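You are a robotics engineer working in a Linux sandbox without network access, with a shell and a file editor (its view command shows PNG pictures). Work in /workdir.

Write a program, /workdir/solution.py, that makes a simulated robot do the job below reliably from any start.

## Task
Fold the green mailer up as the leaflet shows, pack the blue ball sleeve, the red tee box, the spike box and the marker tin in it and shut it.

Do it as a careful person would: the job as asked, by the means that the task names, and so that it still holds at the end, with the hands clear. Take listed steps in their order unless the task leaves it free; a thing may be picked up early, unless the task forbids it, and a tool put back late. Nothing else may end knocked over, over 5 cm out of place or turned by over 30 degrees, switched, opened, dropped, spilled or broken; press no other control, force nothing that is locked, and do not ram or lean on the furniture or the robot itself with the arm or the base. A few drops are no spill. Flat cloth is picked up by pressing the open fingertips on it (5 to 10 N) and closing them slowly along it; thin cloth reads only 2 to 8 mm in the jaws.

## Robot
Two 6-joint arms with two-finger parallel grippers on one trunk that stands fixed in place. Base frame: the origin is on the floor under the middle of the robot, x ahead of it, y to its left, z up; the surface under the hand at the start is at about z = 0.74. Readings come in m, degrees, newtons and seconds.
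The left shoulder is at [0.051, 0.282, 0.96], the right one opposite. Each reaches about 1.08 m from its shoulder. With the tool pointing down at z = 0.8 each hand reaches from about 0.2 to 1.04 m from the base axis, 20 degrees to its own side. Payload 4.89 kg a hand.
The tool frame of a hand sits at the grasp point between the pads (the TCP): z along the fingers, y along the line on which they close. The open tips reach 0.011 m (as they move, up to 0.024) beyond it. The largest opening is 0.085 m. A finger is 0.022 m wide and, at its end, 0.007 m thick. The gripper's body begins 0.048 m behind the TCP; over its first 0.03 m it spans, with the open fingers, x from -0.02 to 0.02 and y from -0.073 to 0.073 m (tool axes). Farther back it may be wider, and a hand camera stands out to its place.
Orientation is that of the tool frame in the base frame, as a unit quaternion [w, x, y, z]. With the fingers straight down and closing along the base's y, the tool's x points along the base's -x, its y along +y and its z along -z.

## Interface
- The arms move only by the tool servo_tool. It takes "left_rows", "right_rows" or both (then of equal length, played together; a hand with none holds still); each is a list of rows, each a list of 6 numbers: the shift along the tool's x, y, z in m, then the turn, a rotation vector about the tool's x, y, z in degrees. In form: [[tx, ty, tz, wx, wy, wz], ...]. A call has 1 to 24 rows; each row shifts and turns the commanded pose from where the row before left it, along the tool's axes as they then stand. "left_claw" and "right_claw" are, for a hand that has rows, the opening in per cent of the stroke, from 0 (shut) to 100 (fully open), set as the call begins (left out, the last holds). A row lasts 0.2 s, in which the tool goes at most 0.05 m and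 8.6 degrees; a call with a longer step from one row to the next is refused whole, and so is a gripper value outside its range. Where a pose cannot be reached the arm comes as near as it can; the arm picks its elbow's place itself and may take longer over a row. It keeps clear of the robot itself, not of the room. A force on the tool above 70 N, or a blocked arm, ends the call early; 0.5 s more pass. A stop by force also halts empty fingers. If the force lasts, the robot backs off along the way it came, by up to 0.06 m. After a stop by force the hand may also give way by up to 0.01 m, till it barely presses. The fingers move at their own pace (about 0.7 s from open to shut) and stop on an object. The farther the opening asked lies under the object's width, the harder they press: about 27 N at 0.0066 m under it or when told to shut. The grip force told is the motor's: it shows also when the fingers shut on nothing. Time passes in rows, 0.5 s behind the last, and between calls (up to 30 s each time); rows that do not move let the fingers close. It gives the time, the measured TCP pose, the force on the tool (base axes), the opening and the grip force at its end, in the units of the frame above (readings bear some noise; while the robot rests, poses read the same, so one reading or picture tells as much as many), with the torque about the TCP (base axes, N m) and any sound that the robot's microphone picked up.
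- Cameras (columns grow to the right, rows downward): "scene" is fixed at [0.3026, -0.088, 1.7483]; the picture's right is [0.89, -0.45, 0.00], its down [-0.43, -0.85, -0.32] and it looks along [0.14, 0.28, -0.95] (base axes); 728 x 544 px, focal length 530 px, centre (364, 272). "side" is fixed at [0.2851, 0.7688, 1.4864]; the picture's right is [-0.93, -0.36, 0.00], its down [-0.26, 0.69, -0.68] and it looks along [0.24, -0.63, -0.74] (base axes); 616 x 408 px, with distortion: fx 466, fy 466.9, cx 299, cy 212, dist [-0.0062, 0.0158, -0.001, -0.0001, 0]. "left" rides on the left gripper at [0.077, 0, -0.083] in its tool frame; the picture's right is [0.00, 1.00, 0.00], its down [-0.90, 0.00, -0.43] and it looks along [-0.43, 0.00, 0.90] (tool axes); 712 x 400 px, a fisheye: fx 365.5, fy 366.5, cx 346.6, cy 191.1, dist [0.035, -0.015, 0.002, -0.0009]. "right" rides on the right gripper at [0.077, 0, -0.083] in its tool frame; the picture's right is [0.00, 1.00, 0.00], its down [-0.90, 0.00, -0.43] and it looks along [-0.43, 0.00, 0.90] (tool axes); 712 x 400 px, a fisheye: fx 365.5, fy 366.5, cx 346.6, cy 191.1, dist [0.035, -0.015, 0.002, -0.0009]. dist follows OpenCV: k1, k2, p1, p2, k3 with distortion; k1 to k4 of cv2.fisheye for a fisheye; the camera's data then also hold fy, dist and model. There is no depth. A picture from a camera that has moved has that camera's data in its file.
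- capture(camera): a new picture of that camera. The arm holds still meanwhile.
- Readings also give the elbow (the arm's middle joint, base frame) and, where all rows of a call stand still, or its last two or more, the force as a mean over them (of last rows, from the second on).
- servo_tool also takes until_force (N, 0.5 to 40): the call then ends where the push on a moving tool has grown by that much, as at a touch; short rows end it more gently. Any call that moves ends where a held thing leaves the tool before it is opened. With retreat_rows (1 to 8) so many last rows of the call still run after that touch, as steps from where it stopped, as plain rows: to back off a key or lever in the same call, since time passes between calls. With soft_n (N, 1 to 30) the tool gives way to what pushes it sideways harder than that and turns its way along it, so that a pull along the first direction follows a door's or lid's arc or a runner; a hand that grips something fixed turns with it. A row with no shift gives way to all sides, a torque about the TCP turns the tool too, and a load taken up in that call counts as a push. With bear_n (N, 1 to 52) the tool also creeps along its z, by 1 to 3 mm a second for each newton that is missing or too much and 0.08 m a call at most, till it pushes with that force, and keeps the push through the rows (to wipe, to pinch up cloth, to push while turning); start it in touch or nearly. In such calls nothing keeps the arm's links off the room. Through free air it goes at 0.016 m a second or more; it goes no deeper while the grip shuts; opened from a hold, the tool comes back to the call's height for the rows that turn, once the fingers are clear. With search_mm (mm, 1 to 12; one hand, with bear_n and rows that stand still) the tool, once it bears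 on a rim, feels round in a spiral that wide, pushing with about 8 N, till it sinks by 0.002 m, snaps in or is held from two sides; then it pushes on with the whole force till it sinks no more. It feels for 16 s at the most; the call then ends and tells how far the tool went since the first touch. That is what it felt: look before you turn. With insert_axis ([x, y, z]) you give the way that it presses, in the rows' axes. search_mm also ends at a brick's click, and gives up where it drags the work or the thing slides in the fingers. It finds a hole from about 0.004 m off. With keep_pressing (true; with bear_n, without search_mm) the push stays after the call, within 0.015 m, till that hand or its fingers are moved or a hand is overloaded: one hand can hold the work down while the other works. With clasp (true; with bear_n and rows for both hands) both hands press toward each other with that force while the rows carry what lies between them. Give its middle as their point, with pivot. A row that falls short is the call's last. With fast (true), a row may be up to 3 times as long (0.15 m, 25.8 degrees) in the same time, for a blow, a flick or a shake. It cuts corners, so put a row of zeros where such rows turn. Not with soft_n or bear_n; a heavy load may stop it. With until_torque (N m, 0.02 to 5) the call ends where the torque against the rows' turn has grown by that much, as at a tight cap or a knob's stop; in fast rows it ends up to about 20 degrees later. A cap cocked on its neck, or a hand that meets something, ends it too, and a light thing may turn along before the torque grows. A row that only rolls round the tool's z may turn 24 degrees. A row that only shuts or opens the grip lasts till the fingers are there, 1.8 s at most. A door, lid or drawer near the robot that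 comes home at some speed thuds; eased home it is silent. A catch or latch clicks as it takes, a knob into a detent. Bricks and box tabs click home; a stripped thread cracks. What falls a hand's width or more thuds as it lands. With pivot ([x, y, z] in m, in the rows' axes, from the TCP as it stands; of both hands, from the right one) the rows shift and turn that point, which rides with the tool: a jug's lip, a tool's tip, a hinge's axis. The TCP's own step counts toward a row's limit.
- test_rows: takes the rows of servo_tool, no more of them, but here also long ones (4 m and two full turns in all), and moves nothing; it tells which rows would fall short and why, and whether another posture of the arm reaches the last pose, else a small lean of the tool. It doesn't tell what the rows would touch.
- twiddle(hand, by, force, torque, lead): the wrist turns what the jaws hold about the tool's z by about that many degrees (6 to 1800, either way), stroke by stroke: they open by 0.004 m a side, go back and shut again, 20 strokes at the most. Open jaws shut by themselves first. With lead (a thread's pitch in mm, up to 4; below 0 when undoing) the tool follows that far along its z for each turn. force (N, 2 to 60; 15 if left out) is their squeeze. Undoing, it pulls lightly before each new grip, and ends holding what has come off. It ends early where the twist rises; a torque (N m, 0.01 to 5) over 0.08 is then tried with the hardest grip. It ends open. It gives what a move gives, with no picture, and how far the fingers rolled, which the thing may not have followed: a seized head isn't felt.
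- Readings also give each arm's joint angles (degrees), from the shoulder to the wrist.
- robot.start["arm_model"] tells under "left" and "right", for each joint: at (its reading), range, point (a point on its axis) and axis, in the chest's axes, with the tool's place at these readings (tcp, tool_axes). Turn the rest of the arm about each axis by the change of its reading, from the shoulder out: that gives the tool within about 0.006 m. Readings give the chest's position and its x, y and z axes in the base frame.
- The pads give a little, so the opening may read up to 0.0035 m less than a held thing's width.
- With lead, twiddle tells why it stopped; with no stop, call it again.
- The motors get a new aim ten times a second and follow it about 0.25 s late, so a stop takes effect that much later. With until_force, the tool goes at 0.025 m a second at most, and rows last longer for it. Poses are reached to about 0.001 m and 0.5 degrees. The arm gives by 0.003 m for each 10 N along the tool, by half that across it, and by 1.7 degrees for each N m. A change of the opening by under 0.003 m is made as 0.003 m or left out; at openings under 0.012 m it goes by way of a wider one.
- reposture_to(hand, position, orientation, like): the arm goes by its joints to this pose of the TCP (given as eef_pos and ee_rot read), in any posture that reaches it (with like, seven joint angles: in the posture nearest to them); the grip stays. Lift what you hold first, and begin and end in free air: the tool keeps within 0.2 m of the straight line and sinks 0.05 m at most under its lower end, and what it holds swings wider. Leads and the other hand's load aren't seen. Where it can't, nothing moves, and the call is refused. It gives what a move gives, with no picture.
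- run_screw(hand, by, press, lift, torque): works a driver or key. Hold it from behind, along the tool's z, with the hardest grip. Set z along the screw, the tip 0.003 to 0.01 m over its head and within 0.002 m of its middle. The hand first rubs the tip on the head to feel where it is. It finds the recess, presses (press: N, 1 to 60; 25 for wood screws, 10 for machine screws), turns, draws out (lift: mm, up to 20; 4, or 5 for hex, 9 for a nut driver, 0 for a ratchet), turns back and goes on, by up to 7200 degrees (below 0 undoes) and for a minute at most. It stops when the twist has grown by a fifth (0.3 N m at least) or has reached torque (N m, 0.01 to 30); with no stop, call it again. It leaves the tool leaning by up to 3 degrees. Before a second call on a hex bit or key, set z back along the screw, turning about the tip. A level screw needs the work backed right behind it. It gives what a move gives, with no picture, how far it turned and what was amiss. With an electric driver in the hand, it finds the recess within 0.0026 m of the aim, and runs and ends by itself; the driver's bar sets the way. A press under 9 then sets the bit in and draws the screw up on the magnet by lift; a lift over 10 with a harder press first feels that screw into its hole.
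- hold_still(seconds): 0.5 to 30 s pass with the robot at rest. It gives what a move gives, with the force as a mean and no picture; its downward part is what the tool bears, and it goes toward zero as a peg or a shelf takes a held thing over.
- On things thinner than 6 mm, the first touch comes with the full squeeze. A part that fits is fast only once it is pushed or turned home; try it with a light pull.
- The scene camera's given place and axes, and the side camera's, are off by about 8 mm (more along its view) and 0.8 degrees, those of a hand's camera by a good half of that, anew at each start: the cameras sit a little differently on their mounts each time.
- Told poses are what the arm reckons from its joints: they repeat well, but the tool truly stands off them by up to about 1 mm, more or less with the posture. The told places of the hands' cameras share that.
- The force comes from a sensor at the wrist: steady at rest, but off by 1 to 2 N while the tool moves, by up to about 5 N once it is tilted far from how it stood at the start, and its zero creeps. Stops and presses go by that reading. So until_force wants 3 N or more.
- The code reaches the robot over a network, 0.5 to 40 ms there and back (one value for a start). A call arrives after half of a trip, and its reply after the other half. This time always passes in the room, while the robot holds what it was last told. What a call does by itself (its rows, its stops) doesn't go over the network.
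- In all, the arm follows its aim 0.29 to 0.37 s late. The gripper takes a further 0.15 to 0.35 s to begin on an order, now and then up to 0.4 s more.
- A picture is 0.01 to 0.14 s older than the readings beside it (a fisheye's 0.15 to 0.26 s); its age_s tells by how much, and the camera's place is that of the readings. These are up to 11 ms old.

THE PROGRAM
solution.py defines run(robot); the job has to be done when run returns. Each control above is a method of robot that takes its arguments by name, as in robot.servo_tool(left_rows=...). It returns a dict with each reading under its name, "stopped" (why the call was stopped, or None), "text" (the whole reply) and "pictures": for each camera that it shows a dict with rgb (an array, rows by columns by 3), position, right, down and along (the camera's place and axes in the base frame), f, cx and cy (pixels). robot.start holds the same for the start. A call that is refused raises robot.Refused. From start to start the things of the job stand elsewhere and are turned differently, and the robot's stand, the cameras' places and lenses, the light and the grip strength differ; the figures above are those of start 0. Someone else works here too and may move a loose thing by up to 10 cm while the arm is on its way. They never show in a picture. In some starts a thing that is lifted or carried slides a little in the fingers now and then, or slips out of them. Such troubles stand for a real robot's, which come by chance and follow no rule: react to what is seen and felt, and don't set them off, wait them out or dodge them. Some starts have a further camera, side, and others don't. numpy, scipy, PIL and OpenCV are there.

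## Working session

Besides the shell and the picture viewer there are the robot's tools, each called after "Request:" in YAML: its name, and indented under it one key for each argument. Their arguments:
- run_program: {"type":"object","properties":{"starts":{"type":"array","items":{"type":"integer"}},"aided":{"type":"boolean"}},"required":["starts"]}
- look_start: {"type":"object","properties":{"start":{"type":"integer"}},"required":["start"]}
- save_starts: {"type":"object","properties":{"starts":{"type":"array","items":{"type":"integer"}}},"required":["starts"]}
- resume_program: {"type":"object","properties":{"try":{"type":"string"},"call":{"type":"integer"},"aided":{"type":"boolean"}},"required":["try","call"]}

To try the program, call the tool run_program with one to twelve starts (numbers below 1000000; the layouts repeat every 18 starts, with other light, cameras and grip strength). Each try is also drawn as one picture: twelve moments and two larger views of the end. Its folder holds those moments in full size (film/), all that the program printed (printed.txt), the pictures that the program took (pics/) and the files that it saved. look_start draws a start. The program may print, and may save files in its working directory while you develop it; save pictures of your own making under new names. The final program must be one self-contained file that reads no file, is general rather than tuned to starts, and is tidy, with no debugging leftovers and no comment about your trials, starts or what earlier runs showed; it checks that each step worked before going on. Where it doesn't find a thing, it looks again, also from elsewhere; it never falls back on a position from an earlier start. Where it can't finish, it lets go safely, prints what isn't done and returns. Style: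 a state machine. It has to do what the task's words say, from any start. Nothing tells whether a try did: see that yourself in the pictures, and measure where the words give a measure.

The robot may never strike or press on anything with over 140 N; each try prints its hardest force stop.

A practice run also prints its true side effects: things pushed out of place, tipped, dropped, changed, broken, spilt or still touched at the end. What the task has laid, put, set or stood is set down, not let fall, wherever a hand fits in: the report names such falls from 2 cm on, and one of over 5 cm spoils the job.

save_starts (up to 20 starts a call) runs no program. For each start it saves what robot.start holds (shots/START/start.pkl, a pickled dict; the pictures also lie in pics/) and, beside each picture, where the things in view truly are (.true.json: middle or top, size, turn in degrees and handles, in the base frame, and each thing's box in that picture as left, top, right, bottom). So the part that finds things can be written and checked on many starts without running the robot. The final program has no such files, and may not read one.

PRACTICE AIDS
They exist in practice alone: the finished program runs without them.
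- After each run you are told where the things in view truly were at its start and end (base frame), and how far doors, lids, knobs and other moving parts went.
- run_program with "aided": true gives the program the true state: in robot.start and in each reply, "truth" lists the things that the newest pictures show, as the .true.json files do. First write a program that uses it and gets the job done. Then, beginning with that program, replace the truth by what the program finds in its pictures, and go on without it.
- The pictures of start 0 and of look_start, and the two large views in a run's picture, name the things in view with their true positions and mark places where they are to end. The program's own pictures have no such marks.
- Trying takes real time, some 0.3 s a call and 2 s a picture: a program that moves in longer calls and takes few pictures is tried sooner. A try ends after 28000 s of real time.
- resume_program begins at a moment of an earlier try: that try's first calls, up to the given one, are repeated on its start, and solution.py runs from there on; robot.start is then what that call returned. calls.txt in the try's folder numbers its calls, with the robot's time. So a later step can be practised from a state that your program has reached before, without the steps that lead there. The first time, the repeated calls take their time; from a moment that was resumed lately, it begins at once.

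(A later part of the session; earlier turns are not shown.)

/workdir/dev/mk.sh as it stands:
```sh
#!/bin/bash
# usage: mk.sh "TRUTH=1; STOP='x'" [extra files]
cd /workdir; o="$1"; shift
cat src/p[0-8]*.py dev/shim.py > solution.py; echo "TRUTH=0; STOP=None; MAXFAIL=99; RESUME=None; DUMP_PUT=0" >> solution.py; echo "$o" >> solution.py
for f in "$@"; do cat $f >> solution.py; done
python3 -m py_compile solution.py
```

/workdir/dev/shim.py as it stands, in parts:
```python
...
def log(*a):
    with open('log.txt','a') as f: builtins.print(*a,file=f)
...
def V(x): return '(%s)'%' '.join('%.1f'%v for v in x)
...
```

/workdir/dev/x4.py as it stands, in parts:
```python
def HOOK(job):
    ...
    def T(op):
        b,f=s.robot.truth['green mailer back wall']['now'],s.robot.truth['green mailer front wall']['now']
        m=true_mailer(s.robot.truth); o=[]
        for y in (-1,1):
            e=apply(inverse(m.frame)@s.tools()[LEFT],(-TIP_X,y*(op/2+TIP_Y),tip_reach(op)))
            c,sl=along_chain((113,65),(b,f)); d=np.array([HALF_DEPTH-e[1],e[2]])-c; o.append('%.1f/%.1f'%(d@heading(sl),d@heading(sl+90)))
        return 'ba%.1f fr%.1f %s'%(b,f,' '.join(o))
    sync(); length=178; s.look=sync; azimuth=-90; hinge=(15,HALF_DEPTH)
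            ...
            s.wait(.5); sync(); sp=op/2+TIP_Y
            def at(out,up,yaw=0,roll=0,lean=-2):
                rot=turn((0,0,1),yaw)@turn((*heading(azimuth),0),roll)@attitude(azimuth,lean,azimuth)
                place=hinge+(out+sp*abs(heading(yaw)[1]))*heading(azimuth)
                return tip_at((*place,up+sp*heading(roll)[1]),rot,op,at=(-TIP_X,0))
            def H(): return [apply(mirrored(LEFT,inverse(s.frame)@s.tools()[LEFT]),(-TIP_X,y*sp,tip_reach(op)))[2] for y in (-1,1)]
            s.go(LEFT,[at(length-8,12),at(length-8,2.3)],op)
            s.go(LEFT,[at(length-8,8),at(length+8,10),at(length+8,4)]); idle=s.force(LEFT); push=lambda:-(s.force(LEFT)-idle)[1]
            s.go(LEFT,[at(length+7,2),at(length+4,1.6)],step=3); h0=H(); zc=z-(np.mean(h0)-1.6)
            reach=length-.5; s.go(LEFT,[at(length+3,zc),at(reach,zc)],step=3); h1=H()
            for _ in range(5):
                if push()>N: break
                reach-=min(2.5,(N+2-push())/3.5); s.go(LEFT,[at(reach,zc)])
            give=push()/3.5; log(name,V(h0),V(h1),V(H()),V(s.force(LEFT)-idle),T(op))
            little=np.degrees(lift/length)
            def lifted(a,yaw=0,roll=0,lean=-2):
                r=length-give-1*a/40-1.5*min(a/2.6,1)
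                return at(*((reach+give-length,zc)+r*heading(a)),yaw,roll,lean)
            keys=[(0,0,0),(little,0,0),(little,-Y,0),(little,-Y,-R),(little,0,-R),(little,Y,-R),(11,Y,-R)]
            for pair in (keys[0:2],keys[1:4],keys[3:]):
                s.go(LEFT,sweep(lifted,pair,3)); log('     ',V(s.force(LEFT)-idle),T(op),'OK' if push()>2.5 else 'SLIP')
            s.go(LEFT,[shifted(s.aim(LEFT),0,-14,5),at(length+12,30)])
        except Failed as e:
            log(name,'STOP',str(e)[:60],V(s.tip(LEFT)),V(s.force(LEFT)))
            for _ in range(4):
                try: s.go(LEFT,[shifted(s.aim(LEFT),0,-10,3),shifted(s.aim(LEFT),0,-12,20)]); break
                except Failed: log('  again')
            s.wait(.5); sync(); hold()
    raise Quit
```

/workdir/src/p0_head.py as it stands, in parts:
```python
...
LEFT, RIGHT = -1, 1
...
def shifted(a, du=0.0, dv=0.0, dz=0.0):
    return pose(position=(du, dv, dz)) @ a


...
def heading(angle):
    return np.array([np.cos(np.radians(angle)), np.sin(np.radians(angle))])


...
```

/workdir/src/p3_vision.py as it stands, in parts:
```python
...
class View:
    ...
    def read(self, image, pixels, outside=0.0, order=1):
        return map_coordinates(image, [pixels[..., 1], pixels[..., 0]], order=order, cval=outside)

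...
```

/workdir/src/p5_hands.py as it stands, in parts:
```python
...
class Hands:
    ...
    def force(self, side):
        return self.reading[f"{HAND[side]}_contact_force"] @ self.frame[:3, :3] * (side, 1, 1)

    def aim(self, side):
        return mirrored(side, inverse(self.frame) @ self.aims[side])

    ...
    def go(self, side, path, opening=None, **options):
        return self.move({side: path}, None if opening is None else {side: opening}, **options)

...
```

Request:
run_program:
  starts: [6,17,5]
  aided: true

```text
start 6: the program ran to its end; ended at 131 s after 93 calls; force stops 0; side effects: prize box back is still touched; picture: runs/059_start6/film.png
truly, at the start (base frame, m): green mailer middle [0.471, 0.28, 0.741], turned -88.0 degrees; blue ball sleeve middle [0.587, -0.055, 0.772], turned -59.0 degrees; green mailer inside top [0.475, 0.281, 0.743], turned -88.0 degrees; red tee box middle [0.52, -0.095, 0.76], turned -59.0 degrees; spike box middle [0.431, -0.096, 0.762], turned -59.0 degrees; marker tin middle [0.478, -0.174, 0.759], turned -59.0 degrees; green mailer left lid wing middle [0.645, 0.402, 0.741], turned to 0.0 degrees (shut 90.0, open 0.0); green mailer left back ear middle [0.555, 0.406, 0.741], turned to 0.0 degrees (shut 90.0, open 0.0); green mailer lid middle [0.649, 0.288, 0.741], turned to -0.0 degrees (shut 90.0, open 0.0); green mailer tuck flap middle [0.734, 0.291, 0.741], turned to -0.0 degrees (shut 90.0, open 0.0); green mailer back wall middle [0.561, 0.284, 0.741], turned to -0.0 degrees (shut 90.0, open 0.0); green mailer left outer wall middle [0.466, 0.415, 0.741], turned to -0.0 degrees (shut 90.0, open 0.0); green mailer left wall top middle [0.464, 0.452, 0.741], turned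 to 0.0 degrees (shut 90.0, open 0.0); green mailer left inner wall middle [0.463, 0.488, 0.741], turned to 0.0 degrees (shut 90.0, open 0.0); prize goods board middle [0.52, -0.095, 0.744], turned -59.0 degrees; green mailer right lid wing middle [0.654, 0.173, 0.741], turned to 0.0 degrees (shut 90.0, open 0.0)
truly, at the end (base frame, m): green mailer middle [0.478, 0.285, 0.742], turned -90.0 degrees; blue ball sleeve middle [0.587, -0.055, 0.772], turned -59.0 degrees; green mailer inside top [0.482, 0.285, 0.743], turned -90.0 degrees; red tee box middle [0.52, -0.095, 0.76], turned -59.0 degrees; spike box middle [0.431, -0.096, 0.762], turned -59.0 degrees; marker tin middle [0.478, -0.174, 0.759], turned -59.0 degrees; green mailer back wall middle [0.568, 0.284, 0.741], turned to 0.0 degrees (shut 90.0, open 0.0); green mailer front wall middle [0.388, 0.285, 0.742], turned to 0.4 degrees (shut 90.0, open 0.0); green mailer lid middle [0.656, 0.283, 0.742], turned to 0.1 degrees (shut 90.0, open 0.0); green mailer right back ear middle [0.566, 0.162, 0.742], turned to 0.1 degrees (shut 90.0, open 0.0); green mailer right lid wing middle [0.656, 0.169, 0.742], turned to 0.2 degrees (shut 90.0, open 0.0); green mailer left front ear middle [0.39, 0.408, 0.742], turned to -0.0 degrees (shut 90.0, open 0.0); green mailer right outer wall middle [0.477, 0.15, 0.742], turned to 0.3 degrees (shut 90.0, open 0.0); green mailer left back ear middle [0.567, 0.407, 0.742], turned to 0.1 degrees (shut 90.0, open 0.0); green mailer right front ear middle [0.388, 0.163, 0.742], turned to 0.0 degrees (shut 90.0, open 0.0); green mailer left lid wing middle [0.657, 0.398, 0.742], turned to 0.1 degrees (shut 90.0, open 0.0)
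truly, parts that move: green mailer left lid wing turns from 90 (shut) to 0 (open) degrees: 0 at the start, 0 to 0.1 on the way, 0.1 at the end; green mailer left back ear turns from 90 (shut) to 0 (open) degrees: 0 at the start, 0 to 0.1 on the way, 0.1 at the end; green mailer lid turns from 90 (shut) to 0 (open) degrees: -0 at the start, -0 to 0.1 on the way, 0.1 at the end; green mailer tuck flap turns from 90 (shut) to 0 (open) degrees: -0 at the start, -0 to -0 on the way, -0 at the end; green mailer back wall turns from 90 (shut) to 0 (open) degrees: -0 at the start, -0 to 8.6 on the way, 0 at the end; green mailer left outer wall turns from 90 (shut) to 0 (open) degrees: -0 at the start, -0 to -0 on the way, -0 at the end; green mailer left wall top turns from 90 (shut) to 0 (open) degrees: 0 at the start, 0 to 0 on the way, 0 at the end; green mailer left inner wall turns from 90 (shut) to 0 (open) degrees: 0 at the start, 0 to 0 on the way, 0 at the end

start 17: the program ran to its end; ended at 130 s after 87 calls; force stops 0; side effects: prize box back is still touched; picture: runs/059_start17/film.png
truly, at the start (base frame, m): green mailer middle [0.514, 0.324, 0.741], turned -105.0 degrees; blue ball sleeve middle [0.526, -0.095, 0.772], turned -111.0 degrees; green mailer inside top [0.518, 0.323, 0.743], turned -105.0 degrees; red tee box middle [0.453, -0.067, 0.76], turned -111.0 degrees; spike box middle [0.398, 0.003, 0.762], turned -111.0 degrees; marker tin middle [0.365, -0.082, 0.759], turned -111.0 degrees; prize goods board middle [0.453, -0.067, 0.744], turned -111.0 degrees; green mailer left inner wall middle [0.567, 0.525, 0.741], turned to 0.0 degrees (shut 90.0, open 0.0); green mailer left wall top middle [0.558,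 0.49, 0.741], turned to 0.0 degrees (shut 90.0, open 0.0); green mailer left outer wall middle [0.548, 0.454, 0.741], turned to -0.0 degrees (shut 90.0, open 0.0); green mailer left back ear middle [0.631, 0.42, 0.741], turned to 0.0 degrees (shut 90.0, open 0.0); green mailer right inner wall middle [0.461, 0.123, 0.741], turned to 0.0 degrees (shut 90.0, open 0.0); green mailer left front ear middle [0.46, 0.465, 0.741], turned to -0.0 degrees (shut 90.0, open 0.0); green mailer left lid wing middle [0.716, 0.389, 0.741], turned to 0.0 degrees (shut 90.0, open 0.0); green mailer right wall top middle [0.47, 0.158, 0.741], turned to 0.0 degrees (shut 90.0, open 0.0); green mailer right back ear middle [0.569, 0.183, 0.741], turned to 0.0 degrees (shut 90.0, open 0.0)
truly, at the end (base frame, m): green mailer middle [0.521, 0.327, 0.742], turned -107.0 degrees; blue ball sleeve middle [0.526, -0.095, 0.772], turned -111.0 degrees; green mailer inside top [0.525, 0.325, 0.743], turned -107.0 degrees; red tee box middle [0.453, -0.067, 0.76], turned -111.0 degrees; spike box middle [0.398, 0.003, 0.762], turned -111.0 degrees; marker tin middle [0.365, -0.082, 0.759], turned -111.0 degrees; green mailer back wall middle [0.607, 0.3, 0.741], turned to 0.1 degrees (shut 90.0, open 0.0); green mailer front wall middle [0.435, 0.353, 0.742], turned to 0.4 degrees (shut 90.0, open 0.0); green mailer lid middle [0.692, 0.274, 0.741], turned to 0.0 degrees (shut 90.0, open 0.0); green mailer right back ear middle [0.57, 0.183, 0.742], turned to 0.2 degrees (shut 90.0, open 0.0); green mailer right lid wing middle [0.658, 0.165, 0.742], turned to 0.2 degrees (shut 90.0, open 0.0); green mailer left front ear middle [0.473, 0.47, 0.742], turned to -0.0 degrees (shut 90.0, open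 0.0); green mailer right outer wall middle [0.481, 0.198, 0.742], turned to 0.3 degrees (shut 90.0, open 0.0); green mailer left back ear middle [0.642, 0.417, 0.742], turned to 0.1 degrees (shut 90.0, open 0.0); green mailer right front ear middle [0.4, 0.236, 0.742], turned to 0.0 degrees (shut 90.0, open 0.0); green mailer left lid wing middle [0.725, 0.383, 0.742], turned to 0.1 degrees (shut 90.0, open 0.0)
truly, parts that move: green mailer left inner wall turns from 90 (shut) to 0 (open) degrees: 0 at the start, 0 to 0 on the way, 0 at the end; green mailer left wall top turns from 90 (shut) to 0 (open) degrees: 0 at the start, 0 to 0 on the way, 0 at the end; green mailer left outer wall turns from 90 (shut) to 0 (open) degrees: -0 at the start, -0 to -0 on the way, -0 at the end; green mailer left back ear turns from 90 (shut) to 0 (open) degrees: 0 at the start, 0 to 0.1 on the way, 0.1 at the end; green mailer right inner wall turns from 90 (shut) to 0 (open) degrees: 0 at the start, 0 to 0 on the way, 0 at the end; green mailer left front ear turns from 90 (shut) to 0 (open) degrees: -0 at the start, -0 to -0 on the way, -0 at the end; green mailer left lid wing turns from 90 (shut) to 0 (open) degrees: 0 at the start, 0 to 0.1 on the way, 0.1 at the end; green mailer right wall top turns from 90 (shut) to 0 (open) degrees: 0 at the start, 0 to 0 on the way, 0 at the end

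start 5: the program ran to its end; ended at 128 s after 89 calls; force stops 0; side effects: prize box back is still touched; picture: runs/059_start5/film.png
truly, at the start (base frame, m): green mailer middle [0.448, 0.218, 0.741], turned -102.0 degrees; blue ball sleeve middle [0.356, -0.271, 0.772], turned 88.0 degrees; green mailer inside top [0.452, 0.217, 0.743], turned -102.0 degrees; red tee box middle [0.434, -0.274, 0.76], turned 88.0 degrees; spike box middle [0.509, -0.322, 0.762], turned 88.0 degrees; marker tin middle [0.512, -0.231, 0.759], turned 88.0 degrees; green mailer tuck flap middle [0.706, 0.165, 0.741], turned to -0.0 degrees (shut 90.0, open 0.0); green mailer lid middle [0.623, 0.182, 0.741], turned to -0.0 degrees (shut 90.0, open 0.0); green mailer right lid wing middle [0.6, 0.07, 0.741], turned to 0.0 degrees (shut 90.0, open 0.0); green mailer back wall middle [0.537, 0.2, 0.741], turned to -0.0 degrees (shut 90.0, open 0.0); green mailer left lid wing middle [0.646, 0.294, 0.741], turned to 0.0 degrees (shut 90.0, open 0.0); green mailer right back ear middle [0.511, 0.08, 0.741], turned to 0.0 degrees (shut 90.0, open 0.0); green mailer left back ear middle [0.56, 0.32, 0.741], turned to 0.0 degrees (shut 90.0, open 0.0); green mailer right outer wall middle [0.421, 0.086, 0.741], turned to -0.0 degrees (shut 90.0, open 0.0); mailer leaflet middle [0.946, -0.007, 0.873], turned -102.0 degrees; green mailer right wall top middle [0.414, 0.05, 0.741], turned to 0.0 degrees (shut 90.0, open 0.0)
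truly, at the end (base frame, m): green mailer middle [0.455, 0.221, 0.742], turned -104.0 degrees; blue ball sleeve middle [0.356, -0.271, 0.772], turned 88.0 degrees; green mailer inside top [0.459, 0.22, 0.743], turned -104.0 degrees; red tee box middle [0.434, -0.274, 0.76], turned 88.0 degrees; spike box middle [0.509, -0.322, 0.762], turned 88.0 degrees; marker tin middle [0.512, -0.231, 0.759], turned 88.0 degrees; green mailer back wall middle [0.543, 0.199, 0.741], turned to 0.0 degrees (shut 90.0, open 0.0); green mailer front wall middle [0.368, 0.244, 0.742], turned to 0.5 degrees (shut 90.0, open 0.0); green mailer lid middle [0.628, 0.177, 0.742], turned to 0.1 degrees (shut 90.0, open 0.0); green mailer right back ear middle [0.511, 0.081, 0.742], turned to 0.1 degrees (shut 90.0, open 0.0); green mailer right lid wing middle [0.6, 0.066, 0.742], turned to 0.2 degrees (shut 90.0, open 0.0); green mailer left front ear middle [0.4, 0.362, 0.742], turned to -0.0 degrees (shut 90.0, open 0.0); green mailer right outer wall middle [0.422, 0.091, 0.742], turned to 0.3 degrees (shut 90.0, open 0.0); green mailer left back ear middle [0.571, 0.318, 0.742], turned to 0.1 degrees (shut 90.0, open 0.0); green mailer right front ear middle [0.339, 0.125, 0.742], turned to 0.0 degrees (shut 90.0, open 0.0); green mailer left lid wing middle [0.656, 0.288, 0.742], turned to 0.1 degrees (shut 90.0, open 0.0)
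truly, parts that move: green mailer tuck flap turns from 90 (shut) to 0 (open) degrees: -0 at the start, -0 to -0 on the way, -0 at the end; green mailer lid turns from 90 (shut) to 0 (open) degrees: -0 at the start, -0 to 0.1 on the way, 0.1 at the end; green mailer right lid wing turns from 90 (shut) to 0 (open) degrees: 0 at the start, 0 to 0.2 on the way, 0.2 at the end; green mailer back wall turns from 90 (shut) to 0 (open) degrees: -0 at the start, -0 to 8.7 on the way, 0 at the end; green mailer left lid wing turns from 90 (shut) to 0 (open) degrees: 0 at the start, 0 to 0.1 on the way, 0.1 at the end; green mailer right back ear turns from 90 (shut) to 0 (open) degrees: 0 at the start, 0 to 0.1 on the way, 0.1 at the end; green mailer left back ear turns from 90 (shut) to 0 (open) degrees: 0 at the start, 0 to 0.1 on the way, 0.1 at the end; green mailer right outer wall turns from 90 (shut) to 0 (open) degrees: -0 at the start, -0 to 0.7 on the way, 0.3 at the end
```

```bash
cd /workdir; for d in runs/059_start*; do echo == $d; cat $d/log.txt | cut -c1-130; done
```

```text
== runs/059_start17
a (1.5 1.5) (0.7 0.6) (0.9 0.8) (1.6 -7.0 0.9) ba-0.0 fr-0.0 1.2/-0.7 1.5/-0.6
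      (2.4 -9.3 -0.2) ba3.0 fr1.6 0.7/-0.3 1.1/-0.2 OK
      (0.1 -4.4 0.1) ba0.8 fr1.6 -1.0/6.7 1.0/-1.7 OK
      (3.0 -10.2 0.0) ba6.9 fr3.4 4.3/6.5 1.3/-1.3 OK
b (1.7 1.8) (0.4 0.4) (0.1 0.2) (0.1 -8.0 0.6) ba0.0 fr-0.0 1.4/-1.3 1.5/-1.4
      (2.7 -10.7 -0.3) ba3.1 fr1.3 1.5/-1.2 1.8/-1.3 OK
      (0.6 -9.1 0.1) ba0.8 fr1.4 0.3/6.0 2.4/-2.8 OK
      (3.1 -12.9 -0.1) ba6.9 fr3.5 4.4/5.4 0.9/-2.7 OK
c (0.9 1.1) (1.3 1.5) (1.3 1.4) (0.5 -8.5 1.6) ba-0.0 fr-0.0 1.6/-0.1 1.7/-0.2
      (2.7 -13.0 0.5) ba2.7 fr1.7 1.8/-0.1 1.9/-0.3 OK
      (0.2 -11.7 0.6) ba2.7 fr1.9 1.5/0.3 3.0/-8.1 OK
      (2.4 -10.7 0.6) ba8.7 fr4.1 4.2/0.1 1.2/-7.5 OK
d (1.3 1.3) (0.8 0.9) (0.8 0.8) (1.8 -10.8 1.3) ba-0.0 fr-0.0 1.4/-0.7 1.8/-0.7
      (3.6 -13.3 -0.3) ba2.7 fr2.0 1.0/-0.9 1.9/-0.9 OK
      (0.9 -11.0 -0.1) ba0.6 fr2.0 -0.5/6.1 2.4/-2.1 OK
      (4.6 -15.2 0.7) ba6.4 fr4.3 4.1/6.1 1.4/-1.7 OK
e (1.4 1.2) (1.5 1.4) (1.6 1.4) (-0.1 -8.4 1.4) ba-0.0 fr-0.0 1.6/-0.1 1.9/0.1
      (1.7 -11.0 0.0) ba2.6 fr1.5 1.2/0.1 1.8/0.3 OK
      (-0.7 -7.3 0.2) ba0.5 fr1.6 -0.6/8.0 1.9/-0.4 OK
      (-0.2 -1.2 -0.3) ba0.0 fr0.9 -2.2/31.3 -4.3/23.1 SLIP
f (0.6 0.6) (1.1 1.1) (1.1 1.1) (-0.2 -7.4 1.0) ba-0.0 fr-0.0 1.2/-0.4 1.8/-0.4
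      (1.3 -10.1 -0.3) ba3.0 fr1.3 0.7/-0.3 1.3/-0.3 OK
      (1.5 -10.0 -0.1) ba0.5 fr1.5 0.5/7.4 1.9/-1.0 OK
      (2.5 -12.7 -0.1) ba6.3 fr4.0 3.2/7.4 1.5/-0.7 OK
g (0.7 0.7) (1.0 0.9) (0.9 0.8) (2.1 -6.2 0.4) ba-0.0 fr-0.0 1.5/-0.7 1.7/-0.6
      (2.9 -9.4 -0.2) ba1.9 fr0.9 1.0/-0.7 1.3/-0.7 OK
      (-0.3 -6.0 -0.4) ba0.5 fr1.0 -0.7/4.3 1.8/-1.0 OK
      (2.5 -12.0 0.5) ba7.2 fr4.5 4.2/3.7 1.6/-1.2 OK
a (1.0 0.9) (0.8 0.7) (0.9 0.7) (0.7 -8.0 1.2) ba0.0 fr-0.0 1.4/-0.8 1.8/-0.6
      (3.0 -12.4 -0.2) ba2.7 fr1.7 1.3/-0.6 2.1/-0.6 OK
      (1.1 -8.2 -0.2) ba0.5 fr1.7 0.2/6.9 2.8/-1.4 OK
      (3.5 -13.9 0.4) ba6.3 fr4.3 4.3/6.4 1.6/-1.3 OK
END t130
== runs/059_start5
a (2.0 1.9) (0.5 0.4) (0.5 0.3) (3.2 -7.8 1.2) ba-0.0 fr-0.0 1.1/-1.2 1.4/-1.0
      (2.6 -8.7 -0.7) ba2.9 fr1.3 0.5/-0.9 1.1/-0.8 OK
      (1.0 -4.1 0.8) ba0.9 fr1.3 -1.2/6.0 1.3/-2.3 OK
      (2.0 -10.0 0.2) ba6.7 fr3.1 4.9/5.7 1.8/-2.2 OK
b (2.0 2.0) (0.4 0.5) (0.4 0.5) (-0.1 -7.7 1.6) ba-0.0 fr-0.0 1.9/-1.0 2.0/-1.1
      (1.8 -10.2 -1.4) ba2.9 fr1.2 1.4/-0.9 1.6/-1.0 OK
      (-0.2 -7.5 0.0) ba0.8 fr1.3 -0.2/6.1 1.8/-2.7 OK
      (1.9 -13.0 -0.1) ba6.5 fr3.8 5.0/5.6 1.4/-2.7 OK
c (1.2 1.3) (0.6 0.7) (0.6 0.6) (0.2 -7.9 2.4) ba-0.0 fr-0.0 1.6/-0.9 1.7/-0.9
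      (2.1 -10.1 -1.1) ba2.8 fr1.4 1.7/-0.7 2.0/-0.8 OK
      (0.5 -9.5 0.4) ba2.8 fr1.5 1.5/-0.1 3.1/-8.4 OK
      (2.8 -9.4 -0.1) ba8.7 fr3.9 3.8/-0.4 -0.3/-8.1 OK
d (1.8 1.8) (0.7 0.6) (0.6 0.6) (2.0 -11.9 3.1) ba-0.0 fr-0.0 1.7/-0.9 2.1/-0.9
      (2.6 -12.7 -0.6) ba2.6 fr1.7 1.0/-0.9 1.7/-0.8 OK
      (2.3 -8.4 0.1) ba0.6 fr1.7 -0.7/6.5 1.9/-1.9 OK
      (4.2 -15.1 1.1) ba5.9 fr4.2 4.4/6.1 1.7/-1.8 OK
e (1.0 1.0) (1.5 1.5) (1.5 1.5) (-0.3 -8.7 1.6) ba-0.0 fr-0.0 1.5/-0.0 1.4/0.0
      (2.1 -11.2 -0.7) ba2.7 fr1.6 1.6/0.1 1.9/0.2 OK
      (0.1 -4.9 0.0) ba0.5 fr1.7 -0.1/8.0 2.1/-0.4 OK
      (0.3 -0.2 -0.7) ba0.0 fr1.3 -2.6/31.9 -4.8/23.3 SLIP
f (1.2 1.1) (1.1 1.0) (1.0 1.0) (0.1 -8.3 2.0) ba-0.0 fr-0.0 1.9/-0.5 2.1/-0.5
      (1.5 -10.8 -0.9) ba2.8 fr1.5 1.2/-0.1 1.7/-0.1 OK
      (2.5 -8.1 0.1) ba0.4 fr1.5 0.5/7.3 1.9/-0.9 OK
      (2.5 -10.9 -0.3) ba6.4 fr3.5 3.2/7.5 1.4/-0.9 OK
g (1.4 1.2) (1.2 1.0) (1.1 0.9) (0.7 -6.4 0.9) ba-0.0 fr-0.0 1.9/-0.6 1.8/-0.4
      (0.7 -8.6 -1.2) ba1.8 fr0.7 1.5/-0.5 1.7/-0.4 OK
      (-0.5 -4.7 -0.1) ba0.5 fr0.8 -0.5/4.4 1.8/-0.9 OK
      (2.8 -10.1 -0.1) ba7.2 fr3.9 4.4/3.8 1.5/-1.0 OK
a (1.7 1.5) (0.7 0.5) (0.6 0.4) (0.3 -9.1 1.8) ba-0.0 fr-0.0 2.1/-1.1 2.1/-0.9
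      (2.4 -11.6 -0.1) ba2.6 fr1.6 1.6/-1.0 2.1/-0.9 OK
      (1.5 -7.0 0.8) ba0.5 fr1.6 -0.3/6.6 2.1/-1.7 OK
      (4.8 -13.7 0.8) ba6.2 fr3.9 4.2/6.2 1.1/-1.8 OK
END t128
== runs/059_start6
a (1.6 1.6) (0.9 0.8) (1.0 1.0) (2.9 -8.3 2.0) ba-0.0 fr-0.0 1.6/-0.5 1.9/-0.5
      (3.6 -9.1 -0.1) ba2.8 fr1.3 1.9/-0.6 2.6/-0.7 OK
      (1.6 -4.6 0.0) ba0.8 fr1.4 0.2/6.7 3.1/-1.7 OK
      (3.1 -10.4 -0.2) ba6.4 fr3.7 4.7/6.3 1.6/-1.6 OK
b (2.0 1.9) (0.4 0.5) (0.3 0.4) (0.3 -9.3 2.2) ba-0.0 fr-0.0 1.9/-1.1 2.2/-1.2
      (1.9 -11.3 0.4) ba2.8 fr1.7 2.1/-1.0 2.5/-1.0 OK
      (1.9 -7.9 -0.4) ba0.7 fr1.8 0.6/6.3 2.9/-2.6 OK
      (3.1 -13.2 0.9) ba6.4 fr3.8 5.2/5.9 1.7/-2.4 OK
c (1.7 1.7) (0.8 0.9) (0.8 0.8) (1.5 -8.3 2.3) ba-0.0 fr-0.0 2.4/-0.7 2.5/-0.7
      (0.8 -11.3 -0.2) ba2.8 fr1.6 2.6/-0.8 2.6/-0.9 OK
      (0.6 -9.7 0.1) ba2.7 fr1.6 2.3/0.2 3.6/-7.9 OK
      (1.3 -9.6 0.4) ba8.6 fr3.9 4.5/-0.5 1.8/-8.3 OK
d (1.6 1.8) (0.8 1.0) (0.7 0.8) (-0.1 -12.3 4.7) ba0.0 fr-0.1 2.2/-0.6 2.5/-0.7
      (3.2 -13.8 -0.2) ba2.6 fr1.6 1.7/-0.7 2.0/-0.7 OK
      (2.2 -9.8 0.0) ba0.5 fr1.7 0.4/6.5 2.5/-1.7 OK
      (3.9 -13.4 0.5) ba6.1 fr4.3 5.3/6.2 2.1/-1.7 OK
e (1.5 1.5) (1.8 1.8) (1.8 1.7) (0.1 -8.5 1.1) ba-0.0 fr-0.0 2.2/0.2 2.3/0.3
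      (0.9 -10.6 -0.6) ba2.7 fr1.7 2.3/-0.1 2.7/-0.0 OK
      (1.1 -5.2 -0.9) ba0.1 fr1.8 0.3/8.5 2.7/0.2 OK
      (0.3 0.3 -1.0) ba-0.0 fr1.0 -2.1/31.8 -4.2/23.6 SLIP
f (1.7 1.7) (0.6 0.5) (0.5 0.5) (0.0 -8.0 1.8) ba-0.0 fr-0.0 2.4/-1.0 2.4/-1.0
      (2.2 -11.5 -0.9) ba2.7 fr1.5 2.4/-1.2 2.7/-1.3 OK
      (1.9 -8.6 -0.7) ba0.5 fr1.6 1.8/6.3 3.0/-2.1 OK
      (4.1 -10.7 -0.2) ba6.6 fr3.7 4.7/6.1 2.6/-2.0 OK
g (1.1 1.2) (1.4 1.5) (1.4 1.4) (1.4 -6.3 0.3) ba-0.0 fr-0.0 2.5/-0.1 2.9/-0.1
      (0.8 -9.9 -0.7) ba1.8 fr0.8 2.3/-0.0 2.9/-0.1 OK
      (1.6 -4.0 -0.4) ba0.6 fr0.9 0.4/4.4 3.1/-1.0 OK
      (1.0 -9.2 -0.5) ba7.3 fr3.9 5.0/4.1 2.3/-0.9 OK
a (1.5 1.6) (0.7 0.8) (0.7 0.7) (1.0 -9.5 1.8) ba-0.0 fr-0.0 2.7/-0.8 2.8/-0.8
      (3.0 -12.3 -0.7) ba2.7 fr1.8 2.0/-1.0 2.4/-0.9 OK
      (2.3 -8.0 -0.8) ba0.6 fr1.8 0.6/6.7 2.8/-1.8 OK
      (3.6 -12.1 -0.3) ba6.1 fr4.1 5.1/6.5 2.0/-1.4 OK
END t131
```

```bash
cd /workdir; python3 - <<'EOF'
s=open('dev/x4.py').read()
i=s.index("    VAR=["); j=s.index("\n",i)
s=s[:i]+"    VAR=[('a',65,.9,7,2,5.5,12),('b',85,.9,7,1.5,4,12),('c',65,1.5,7,2,5.5,12),('d',85,1.5,7,1.5,4,12),('e',65,.9,10,2,5.5,12),('f',65,.9,5,2,5.5,12),('g',65,1.5,7,3,4,10),('h',85,1.5,7,2.2,3,10),('i',45,1.5,7,2.5,8,12),('j',85,.9,7,2.2,4,12)]"+s[j:]
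s=s.replace("zc=z-(np.mean(h0)-1.6)","zc=z").replace("log(name,V(h0),V(h1),V(H()),V(s.force(LEFT)-idle),T(op))","o=[name,V(H()),'N%.0f'%push()]")
s=s.replace("log('     ',V(s.force(LEFT)-idle),T(op),'OK' if push()>2.5 else 'SLIP')","o+=['|N%.0f'%push(),T(op)]")
s=s.replace("            s.go(LEFT,[shifted(s.aim(LEFT),0,-14,5)","            log(*o)\n            s.go(LEFT,[shifted(s.aim(LEFT),0,-14,5)")
s=s.replace("o.append('%.1f/%.1f'%(d@heading(sl),d@heading(sl+90)))","o.append('%.1f'%(d@heading(sl+90)))").replace("return 'ba%.1f fr%.1f %s'%(b,f,' '.join(o))","return 'ba%.1f %s'%(b,' '.join(o))")
open('dev/x4.py','w').write(s)
EOF
dev/mk.sh "TRUTH=1" dev/x4.py
```

```text
(no output)
```

Request:
run_program:
  starts: [6,17,12]
  aided: true

```text
start 6: the program ran to its end; ended at 161 s after 114 calls; force stops 0; side effects: prize box back is still touched; picture: runs/060_start6/film.png
truly, at the start (base frame, m): green mailer middle [0.471, 0.28, 0.741], turned -88.0 degrees; blue ball sleeve middle [0.587, -0.055, 0.772], turned -59.0 degrees; green mailer inside top [0.475, 0.281, 0.743], turned -88.0 degrees; red tee box middle [0.52, -0.095, 0.76], turned -59.0 degrees; spike box middle [0.431, -0.096, 0.762], turned -59.0 degrees; marker tin middle [0.478, -0.174, 0.759], turned -59.0 degrees; green mailer left lid wing middle [0.645, 0.402, 0.741], turned to 0.0 degrees (shut 90.0, open 0.0); green mailer left back ear middle [0.555, 0.406, 0.741], turned to 0.0 degrees (shut 90.0, open 0.0); green mailer lid middle [0.649, 0.288, 0.741], turned to -0.0 degrees (shut 90.0, open 0.0); green mailer tuck flap middle [0.734, 0.291, 0.741], turned to -0.0 degrees (shut 90.0, open 0.0); green mailer back wall middle [0.561, 0.284, 0.741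], turned to -0.0 degrees (shut 90.0, open 0.0); green mailer left outer wall middle [0.466, 0.415, 0.741], turned to -0.0 degrees (shut 90.0, open 0.0); green mailer left wall top middle [0.464, 0.452, 0.741], turned to 0.0 degrees (shut 90.0, open 0.0); green mailer left inner wall middle [0.463, 0.488, 0.741], turned to 0.0 degrees (shut 90.0, open 0.0); prize goods board middle [0.52, -0.095, 0.744], turned -59.0 degrees; green mailer right lid wing middle [0.654, 0.173, 0.741], turned to 0.0 degrees (shut 90.0, open 0.0)
truly, at the end (base frame, m): green mailer middle [0.477, 0.285, 0.742], turned -90.0 degrees; blue ball sleeve middle [0.587, -0.055, 0.772], turned -59.0 degrees; green mailer inside top [0.481, 0.285, 0.743], turned -90.0 degrees; red tee box middle [0.52, -0.095, 0.76], turned -59.0 degrees; spike box middle [0.431, -0.096, 0.762], turned -59.0 degrees; marker tin middle [0.478, -0.174, 0.759], turned -59.0 degrees; green mailer back wall middle [0.568, 0.285, 0.741], turned to 0.0 degrees (shut 90.0, open 0.0); green mailer front wall middle [0.388, 0.286, 0.742], turned to 0.4 degrees (shut 90.0, open 0.0); green mailer lid middle [0.656, 0.284, 0.742], turned to 0.1 degrees (shut 90.0, open 0.0); green mailer right back ear middle [0.565, 0.162, 0.742], turned to 0.2 degrees (shut 90.0, open 0.0); green mailer right lid wing middle [0.655, 0.17, 0.742], turned to 0.2 degrees (shut 90.0, open 0.0); green mailer left front ear middle [0.39, 0.409, 0.742], turned to -0.0 degrees (shut 90.0, open 0.0); green mailer right outer wall middle [0.477, 0.151, 0.742], turned to 0.3 degrees (shut 90.0, open 0.0); green mailer left back ear middle [0.567, 0.407, 0.742], turned to 0.1 degrees (shut 90.0, open 0.0); green mailer right front ear middle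 [0.388, 0.164, 0.742], turned to -0.0 degrees (shut 90.0, open 0.0); green mailer left lid wing middle [0.657, 0.399, 0.742], turned to 0.1 degrees (shut 90.0, open 0.0)
truly, parts that move: green mailer left lid wing turns from 90 (shut) to 0 (open) degrees: 0 at the start, 0 to 0.1 on the way, 0.1 at the end; green mailer left back ear turns from 90 (shut) to 0 (open) degrees: 0 at the start, 0 to 0.1 on the way, 0.1 at the end; green mailer lid turns from 90 (shut) to 0 (open) degrees: -0 at the start, -0 to 0.1 on the way, 0.1 at the end; green mailer tuck flap turns from 90 (shut) to 0 (open) degrees: -0 at the start, -0 to -0 on the way, -0 at the end; green mailer back wall turns from 90 (shut) to 0 (open) degrees: -0 at the start, -0 to 9 on the way, 0 at the end; green mailer left outer wall turns from 90 (shut) to 0 (open) degrees: -0 at the start, -0 to -0 on the way, -0 at the end; green mailer left wall top turns from 90 (shut) to 0 (open) degrees: 0 at the start, 0 to 0 on the way, 0 at the end; green mailer left inner wall turns from 90 (shut) to 0 (open) degrees: 0 at the start, 0 to 0 on the way, 0 at the end

start 17: the program ran to its end; ended at 159 s after 111 calls; force stops 0; side effects: prize box back is still touched; picture: runs/060_start17/film.png
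truly, at the start (base frame, m): green mailer middle [0.514, 0.324, 0.741], turned -105.0 degrees; blue ball sleeve middle [0.526, -0.095, 0.772], turned -111.0 degrees; green mailer inside top [0.518, 0.323, 0.743], turned -105.0 degrees; red tee box middle [0.453, -0.067, 0.76], turned -111.0 degrees; spike box middle [0.398, 0.003, 0.762], turned -111.0 degrees; marker tin middle [0.365, -0.082, 0.759], turned -111.0 degrees; prize goods board middle [0.453, -0.067, 0.744], turned -111.0 degrees; green mailer left inner wall middle [0.567, 0.525, 0.741], turned to 0.0 degrees (shut 90.0, open 0.0); green mailer left wall top middle [0.558, 0.49, 0.741], turned to 0.0 degrees (shut 90.0, open 0.0); green mailer left outer wall middle [0.548, 0.454, 0.741], turned to -0.0 degrees (shut 90.0, open 0.0); green mailer left back ear middle [0.631, 0.42, 0.741], turned to 0.0 degrees (shut 90.0, open 0.0); green mailer right inner wall middle [0.461, 0.123, 0.741], turned to 0.0 degrees (shut 90.0, open 0.0); green mailer left front ear middle [0.46, 0.465, 0.741], turned to -0.0 degrees (shut 90.0, open 0.0); green mailer left lid wing middle [0.716, 0.389, 0.741], turned to 0.0 degrees (shut 90.0, open 0.0); green mailer right wall top middle [0.47, 0.158, 0.741], turned to 0.0 degrees (shut 90.0, open 0.0); green mailer right back ear middle [0.569, 0.183, 0.741], turned to 0.0 degrees (shut 90.0, open 0.0)
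truly, at the end (base frame, m): green mailer middle [0.521, 0.326, 0.742], turned -107.0 degrees; blue ball sleeve middle [0.526, -0.095, 0.772], turned -111.0 degrees; green mailer inside top [0.525, 0.325, 0.743], turned -107.0 degrees; red tee box middle [0.453, -0.067, 0.76], turned -111.0 degrees; spike box middle [0.398, 0.003, 0.762], turned -111.0 degrees; marker tin middle [0.365, -0.082, 0.759], turned -111.0 degrees; green mailer back wall middle [0.608, 0.3, 0.741], turned to 0.0 degrees (shut 90.0, open 0.0); green mailer front wall middle [0.436, 0.353, 0.742], turned to 0.4 degrees (shut 90.0, open 0.0); green mailer lid middle [0.692, 0.274, 0.742], turned to 0.1 degrees (shut 90.0, open 0.0); green mailer right back ear middle [0.57, 0.183, 0.742], turned to 0.2 degrees (shut 90.0, open 0.0); green mailer right lid wing middle [0.658, 0.165, 0.742], turned to 0.2 degrees (shut 90.0, open 0.0); green mailer left front ear middle [0.473, 0.47, 0.742], turned to -0.0 degrees (shut 90.0, open 0.0); green mailer right outer wall middle [0.482, 0.198, 0.742], turned to 0.2 degrees (shut 90.0, open 0.0); green mailer left back ear middle [0.642, 0.417, 0.742], turned to 0.1 degrees (shut 90.0, open 0.0); green mailer right front ear middle [0.401, 0.235, 0.742], turned to -0.0 degrees (shut 90.0, open 0.0); green mailer left lid wing middle [0.726, 0.383, 0.742], turned to 0.1 degrees (shut 90.0, open 0.0)
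truly, parts that move: green mailer left inner wall turns from 90 (shut) to 0 (open) degrees: 0 at the start, 0 to 0 on the way, 0 at the end; green mailer left wall top turns from 90 (shut) to 0 (open) degrees: 0 at the start, 0 to 0 on the way, 0 at the end; green mailer left outer wall turns from 90 (shut) to 0 (open) degrees: -0 at the start, -0 to -0 on the way, -0 at the end; green mailer left back ear turns from 90 (shut) to 0 (open) degrees: 0 at the start, 0 to 0.1 on the way, 0.1 at the end; green mailer right inner wall turns from 90 (shut) to 0 (open) degrees: 0 at the start, 0 to 0 on the way, 0 at the end; green mailer left front ear turns from 90 (shut) to 0 (open) degrees: -0 at the start, -0 to -0 on the way, -0 at the end; green mailer left lid wing turns from 90 (shut) to 0 (open) degrees: 0 at the start, 0 to 0.1 on the way, 0.1 at the end; green mailer right wall top turns from 90 (shut) to 0 (open) degrees: 0 at the start, 0 to 0 on the way, 0 at the end

start 12: the program ran to its end; ended at 159 s after 111 calls; force stops 0; side effects: prize box back is still touched; picture: runs/060_start12/film.png
truly, at the start (base frame, m): green mailer middle [0.408, 0.099, 0.741], turned -85.0 degrees; blue ball sleeve middle [0.39, -0.316, 0.772], turned 127.0 degrees; green mailer inside top [0.412, 0.099, 0.743], turned -85.0 degrees; red tee box middle [0.452, -0.269, 0.76], turned 127.0 degrees; spike box middle [0.541, -0.258, 0.762], turned 127.0 degrees; marker tin middle [0.485, -0.185, 0.759], turned 127.0 degrees; green mailer lid middle [0.586, 0.115, 0.741], turned to -0.0 degrees (shut 90.0, open 0.0); green mailer back wall middle [0.498, 0.107, 0.741], turned to -0.0 degrees (shut 90.0, open 0.0); green mailer right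 lid wing middle [0.596, 0.001, 0.741], turned to 0.0 degrees (shut 90.0, open 0.0); green mailer right back ear middle [0.507, -0.015, 0.741], turned to 0.0 degrees (shut 90.0, open 0.0); green mailer tuck flap middle [0.671, 0.122, 0.741], turned to -0.0 degrees (shut 90.0, open 0.0); green mailer left lid wing middle [0.576, 0.228, 0.741], turned to 0.0 degrees (shut 90.0, open 0.0); prize goods board middle [0.452, -0.269, 0.744], turned 127.0 degrees; green mailer left back ear middle [0.486, 0.229, 0.741], turned to 0.0 degrees (shut 90.0, open 0.0); green mailer right outer wall middle [0.42, -0.035, 0.741], turned to -0.0 degrees (shut 90.0, open 0.0); mailer leaflet middle [0.833, 0.102, 0.873], turned -76.0 degrees
truly, at the end (base frame, m): green mailer middle [0.415, 0.105, 0.742], turned -88.0 degrees; blue ball sleeve middle [0.39, -0.316, 0.772], turned 127.0 degrees; green mailer inside top [0.419, 0.105, 0.743], turned -88.0 degrees; red tee box middle [0.452, -0.269, 0.76], turned 127.0 degrees; spike box middle [0.541, -0.258, 0.762], turned 127.0 degrees; marker tin middle [0.485, -0.185, 0.759], turned 127.0 degrees; green mailer back wall middle [0.505, 0.108, 0.741], turned to 0.0 degrees (shut 90.0, open 0.0); green mailer front wall middle [0.325, 0.103, 0.742], turned to 0.5 degrees (shut 90.0, open 0.0); green mailer lid middle [0.593, 0.11, 0.742], turned to 0.1 degrees (shut 90.0, open 0.0); green mailer right back ear middle [0.507, -0.015, 0.742], turned to 0.2 degrees (shut 90.0, open 0.0); green mailer right lid wing middle [0.596, -0.004, 0.742], turned to 0.2 degrees (shut 90.0, open 0.0); green mailer left front ear middle [0.323, 0.225, 0.742], turned to -0.0 degrees (shut 90.0, open 0.0); green mailer right outer wall middle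 [0.418, -0.029, 0.742], turned to 0.2 degrees (shut 90.0, open 0.0); green mailer left back ear middle [0.5, 0.23, 0.742], turned to 0.1 degrees (shut 90.0, open 0.0); green mailer right front ear middle [0.329, -0.02, 0.742], turned to 0.0 degrees (shut 90.0, open 0.0); green mailer left lid wing middle [0.59, 0.224, 0.742], turned to 0.1 degrees (shut 90.0, open 0.0)
truly, parts that move: green mailer lid turns from 90 (shut) to 0 (open) degrees: -0 at the start, -0 to 0.2 on the way, 0.1 at the end; green mailer back wall turns from 90 (shut) to 0 (open) degrees: -0 at the start, -0 to 9 on the way, 0 at the end; green mailer right lid wing turns from 90 (shut) to 0 (open) degrees: 0 at the start, 0 to 0.2 on the way, 0.2 at the end; green mailer right back ear turns from 90 (shut) to 0 (open) degrees: 0 at the start, 0 to 0.2 on the way, 0.2 at the end; green mailer tuck flap turns from 90 (shut) to 0 (open) degrees: -0 at the start, -0 to -0 on the way, -0 at the end; green mailer left lid wing turns from 90 (shut) to 0 (open) degrees: 0 at the start, 0 to 0.1 on the way, 0.1 at the end; green mailer left back ear turns from 90 (shut) to 0 (open) degrees: 0 at the start, 0 to 0.1 on the way, 0.1 at the end; green mailer right outer wall turns from 90 (shut) to 0 (open) degrees: -0 at the start, -0 to 0.7 on the way, 0.2 at the end
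```

```bash
cd /workdir; for d in runs/060_start*; do echo == $d; cat $d/log.txt | cut -c1-130; done
```

```text
== runs/060_start12
a (0.3 0.6) N8 |N9 ba3.0 -0.7 -1.0 |N5 ba3.1 -0.5 -7.9 |N6 ba8.9 -0.1 -7.3
b (0.8 0.8) N9 |N10 ba3.0 -0.5 -0.6 |N9 ba2.8 -0.3 -7.0 |N7 ba8.8 -0.1 -6.6
c (1.4 1.1) N8 |N11 ba2.8 -0.3 -0.0 |N7 ba3.0 0.3 -7.3 |N8 ba8.7 -0.0 -6.9
d (1.5 1.6) N9 |N10 ba2.9 0.2 0.1 |N8 ba2.9 0.5 -6.0 |N8 ba8.6 0.5 -5.8
e (0.8 0.9) N11 |N14 ba2.6 -0.3 -0.6 |N12 ba2.4 -0.0 -7.3 |N9 ba8.5 -0.1 -7.0
f (0.5 0.3) N6 |N10 ba3.0 -1.1 -1.0 |N8 ba3.0 -0.8 -7.9 |N6 ba9.0 -0.9 -7.9
g (1.5 1.6) N8 |N12 ba2.2 0.1 -0.0 |N11 ba2.3 0.3 -5.1 |N8 ba8.7 -0.2 -4.7
h (1.4 1.3) N8 |N13 ba2.3 -0.3 -0.0 |N10 ba2.3 -0.1 -5.0 |N8 ba8.7 -0.1 -4.7
i (1.7 1.5) N8 |N9 ba2.7 0.2 0.2 |N10 ba2.5 0.9 -7.4 |N9 ba8.6 0.7 -6.8
j (0.5 0.4) N9 |N11 ba3.1 -1.1 -1.0 |N9 ba2.9 -0.7 -7.5 |N7 ba8.8 -0.8 -6.9
END t159
== runs/060_start17
a (1.0 0.9) N8 |N10 ba2.9 -0.5 -0.5 |N7 ba2.9 -0.1 -7.5 |N8 ba8.8 -0.8 -7.6
b (1.0 1.0) N9 |N11 ba3.0 -0.8 -0.8 |N9 ba2.8 -0.3 -6.8 |N7 ba8.8 -0.8 -7.2
c (1.6 1.3) N9 |N12 ba2.9 -0.0 0.3 |N10 ba2.7 0.2 -7.3 |N9 ba8.9 -0.9 -7.4
d (1.9 1.4) N9 |N13 ba2.7 -0.1 0.3 |N10 ba2.7 0.4 -6.1 |N8 ba8.8 0.5 -6.0
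e (0.8 0.3) N13 |N14 ba2.8 -1.1 -0.7 |N12 ba2.7 -0.7 -8.1 |N11 ba8.8 -1.1 -7.8
f (0.6 0.6) N6 |N12 ba3.0 -0.8 -0.8 |N8 ba2.8 -0.5 -7.8 |N9 ba8.8 -0.8 -7.7
g (1.6 1.5) N9 |N12 ba2.2 -0.1 0.1 |N11 ba2.3 0.1 -5.4 |N8 ba8.8 -0.7 -5.0
h (0.8 0.8) N9 |N12 ba2.3 -0.4 -0.2 |N11 ba2.4 -0.0 -5.1 |N8 ba9.0 -0.8 -5.1
i (1.6 1.5) N9 |N13 ba2.4 0.2 0.6 |N12 ba2.6 0.8 -7.5 |N11 ba8.6 0.1 -7.4
j (1.2 0.7) N8 |N12 ba2.8 -0.7 -0.3 |N12 ba2.8 -0.5 -6.8 |N9 ba9.0 -1.3 -7.3
END t159
== runs/060_start6
a (1.2 1.3) N8 |N8 ba3.1 -0.3 -0.4 |N6 ba3.0 0.3 -7.2 |N5 ba9.0 -0.4 -7.4
b (1.5 1.2) N8 |N9 ba3.0 -0.3 -0.3 |N6 ba2.9 0.3 -6.8 |N7 ba8.9 -0.6 -6.7
c (1.7 1.7) N7 |N12 ba2.6 0.2 0.4 |N7 ba2.7 0.6 -6.8 |N8 ba8.9 0.0 -6.7
d (1.5 1.3) N8 |N9 ba2.9 -0.0 0.4 |N8 ba2.8 0.3 -6.4 |N7 ba8.8 -0.1 -6.2
e (1.3 1.1) N13 |N14 ba2.5 -0.5 -0.3 |N11 ba2.6 0.2 -7.2 |N12 ba8.5 -0.8 -7.8
f (1.1 0.9) N6 |N8 ba2.8 -0.6 -0.5 |N8 ba2.9 -0.2 -7.4 |N6 ba8.8 -0.2 -7.1
g (1.3 1.0) N9 |N11 ba2.3 -0.5 -0.2 |N9 ba2.3 -0.3 -6.0 |N9 ba8.8 -0.9 -5.4
h (1.6 1.4) N10 |N12 ba2.1 -0.0 0.2 |N10 ba2.1 0.3 -4.9 |N10 ba8.7 -0.7 -5.0
i (1.5 1.4) N7 |N8 ba2.8 -0.2 -0.1 |N10 ba2.8 0.5 -7.8 |N9 ba8.6 -0.0 -7.5
j (1.0 1.2) N11 |N12 ba2.8 -0.5 -0.5 |N9 ba2.6 -0.1 -7.1 |N9 ba8.7 -0.9 -7.1
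END t161
```

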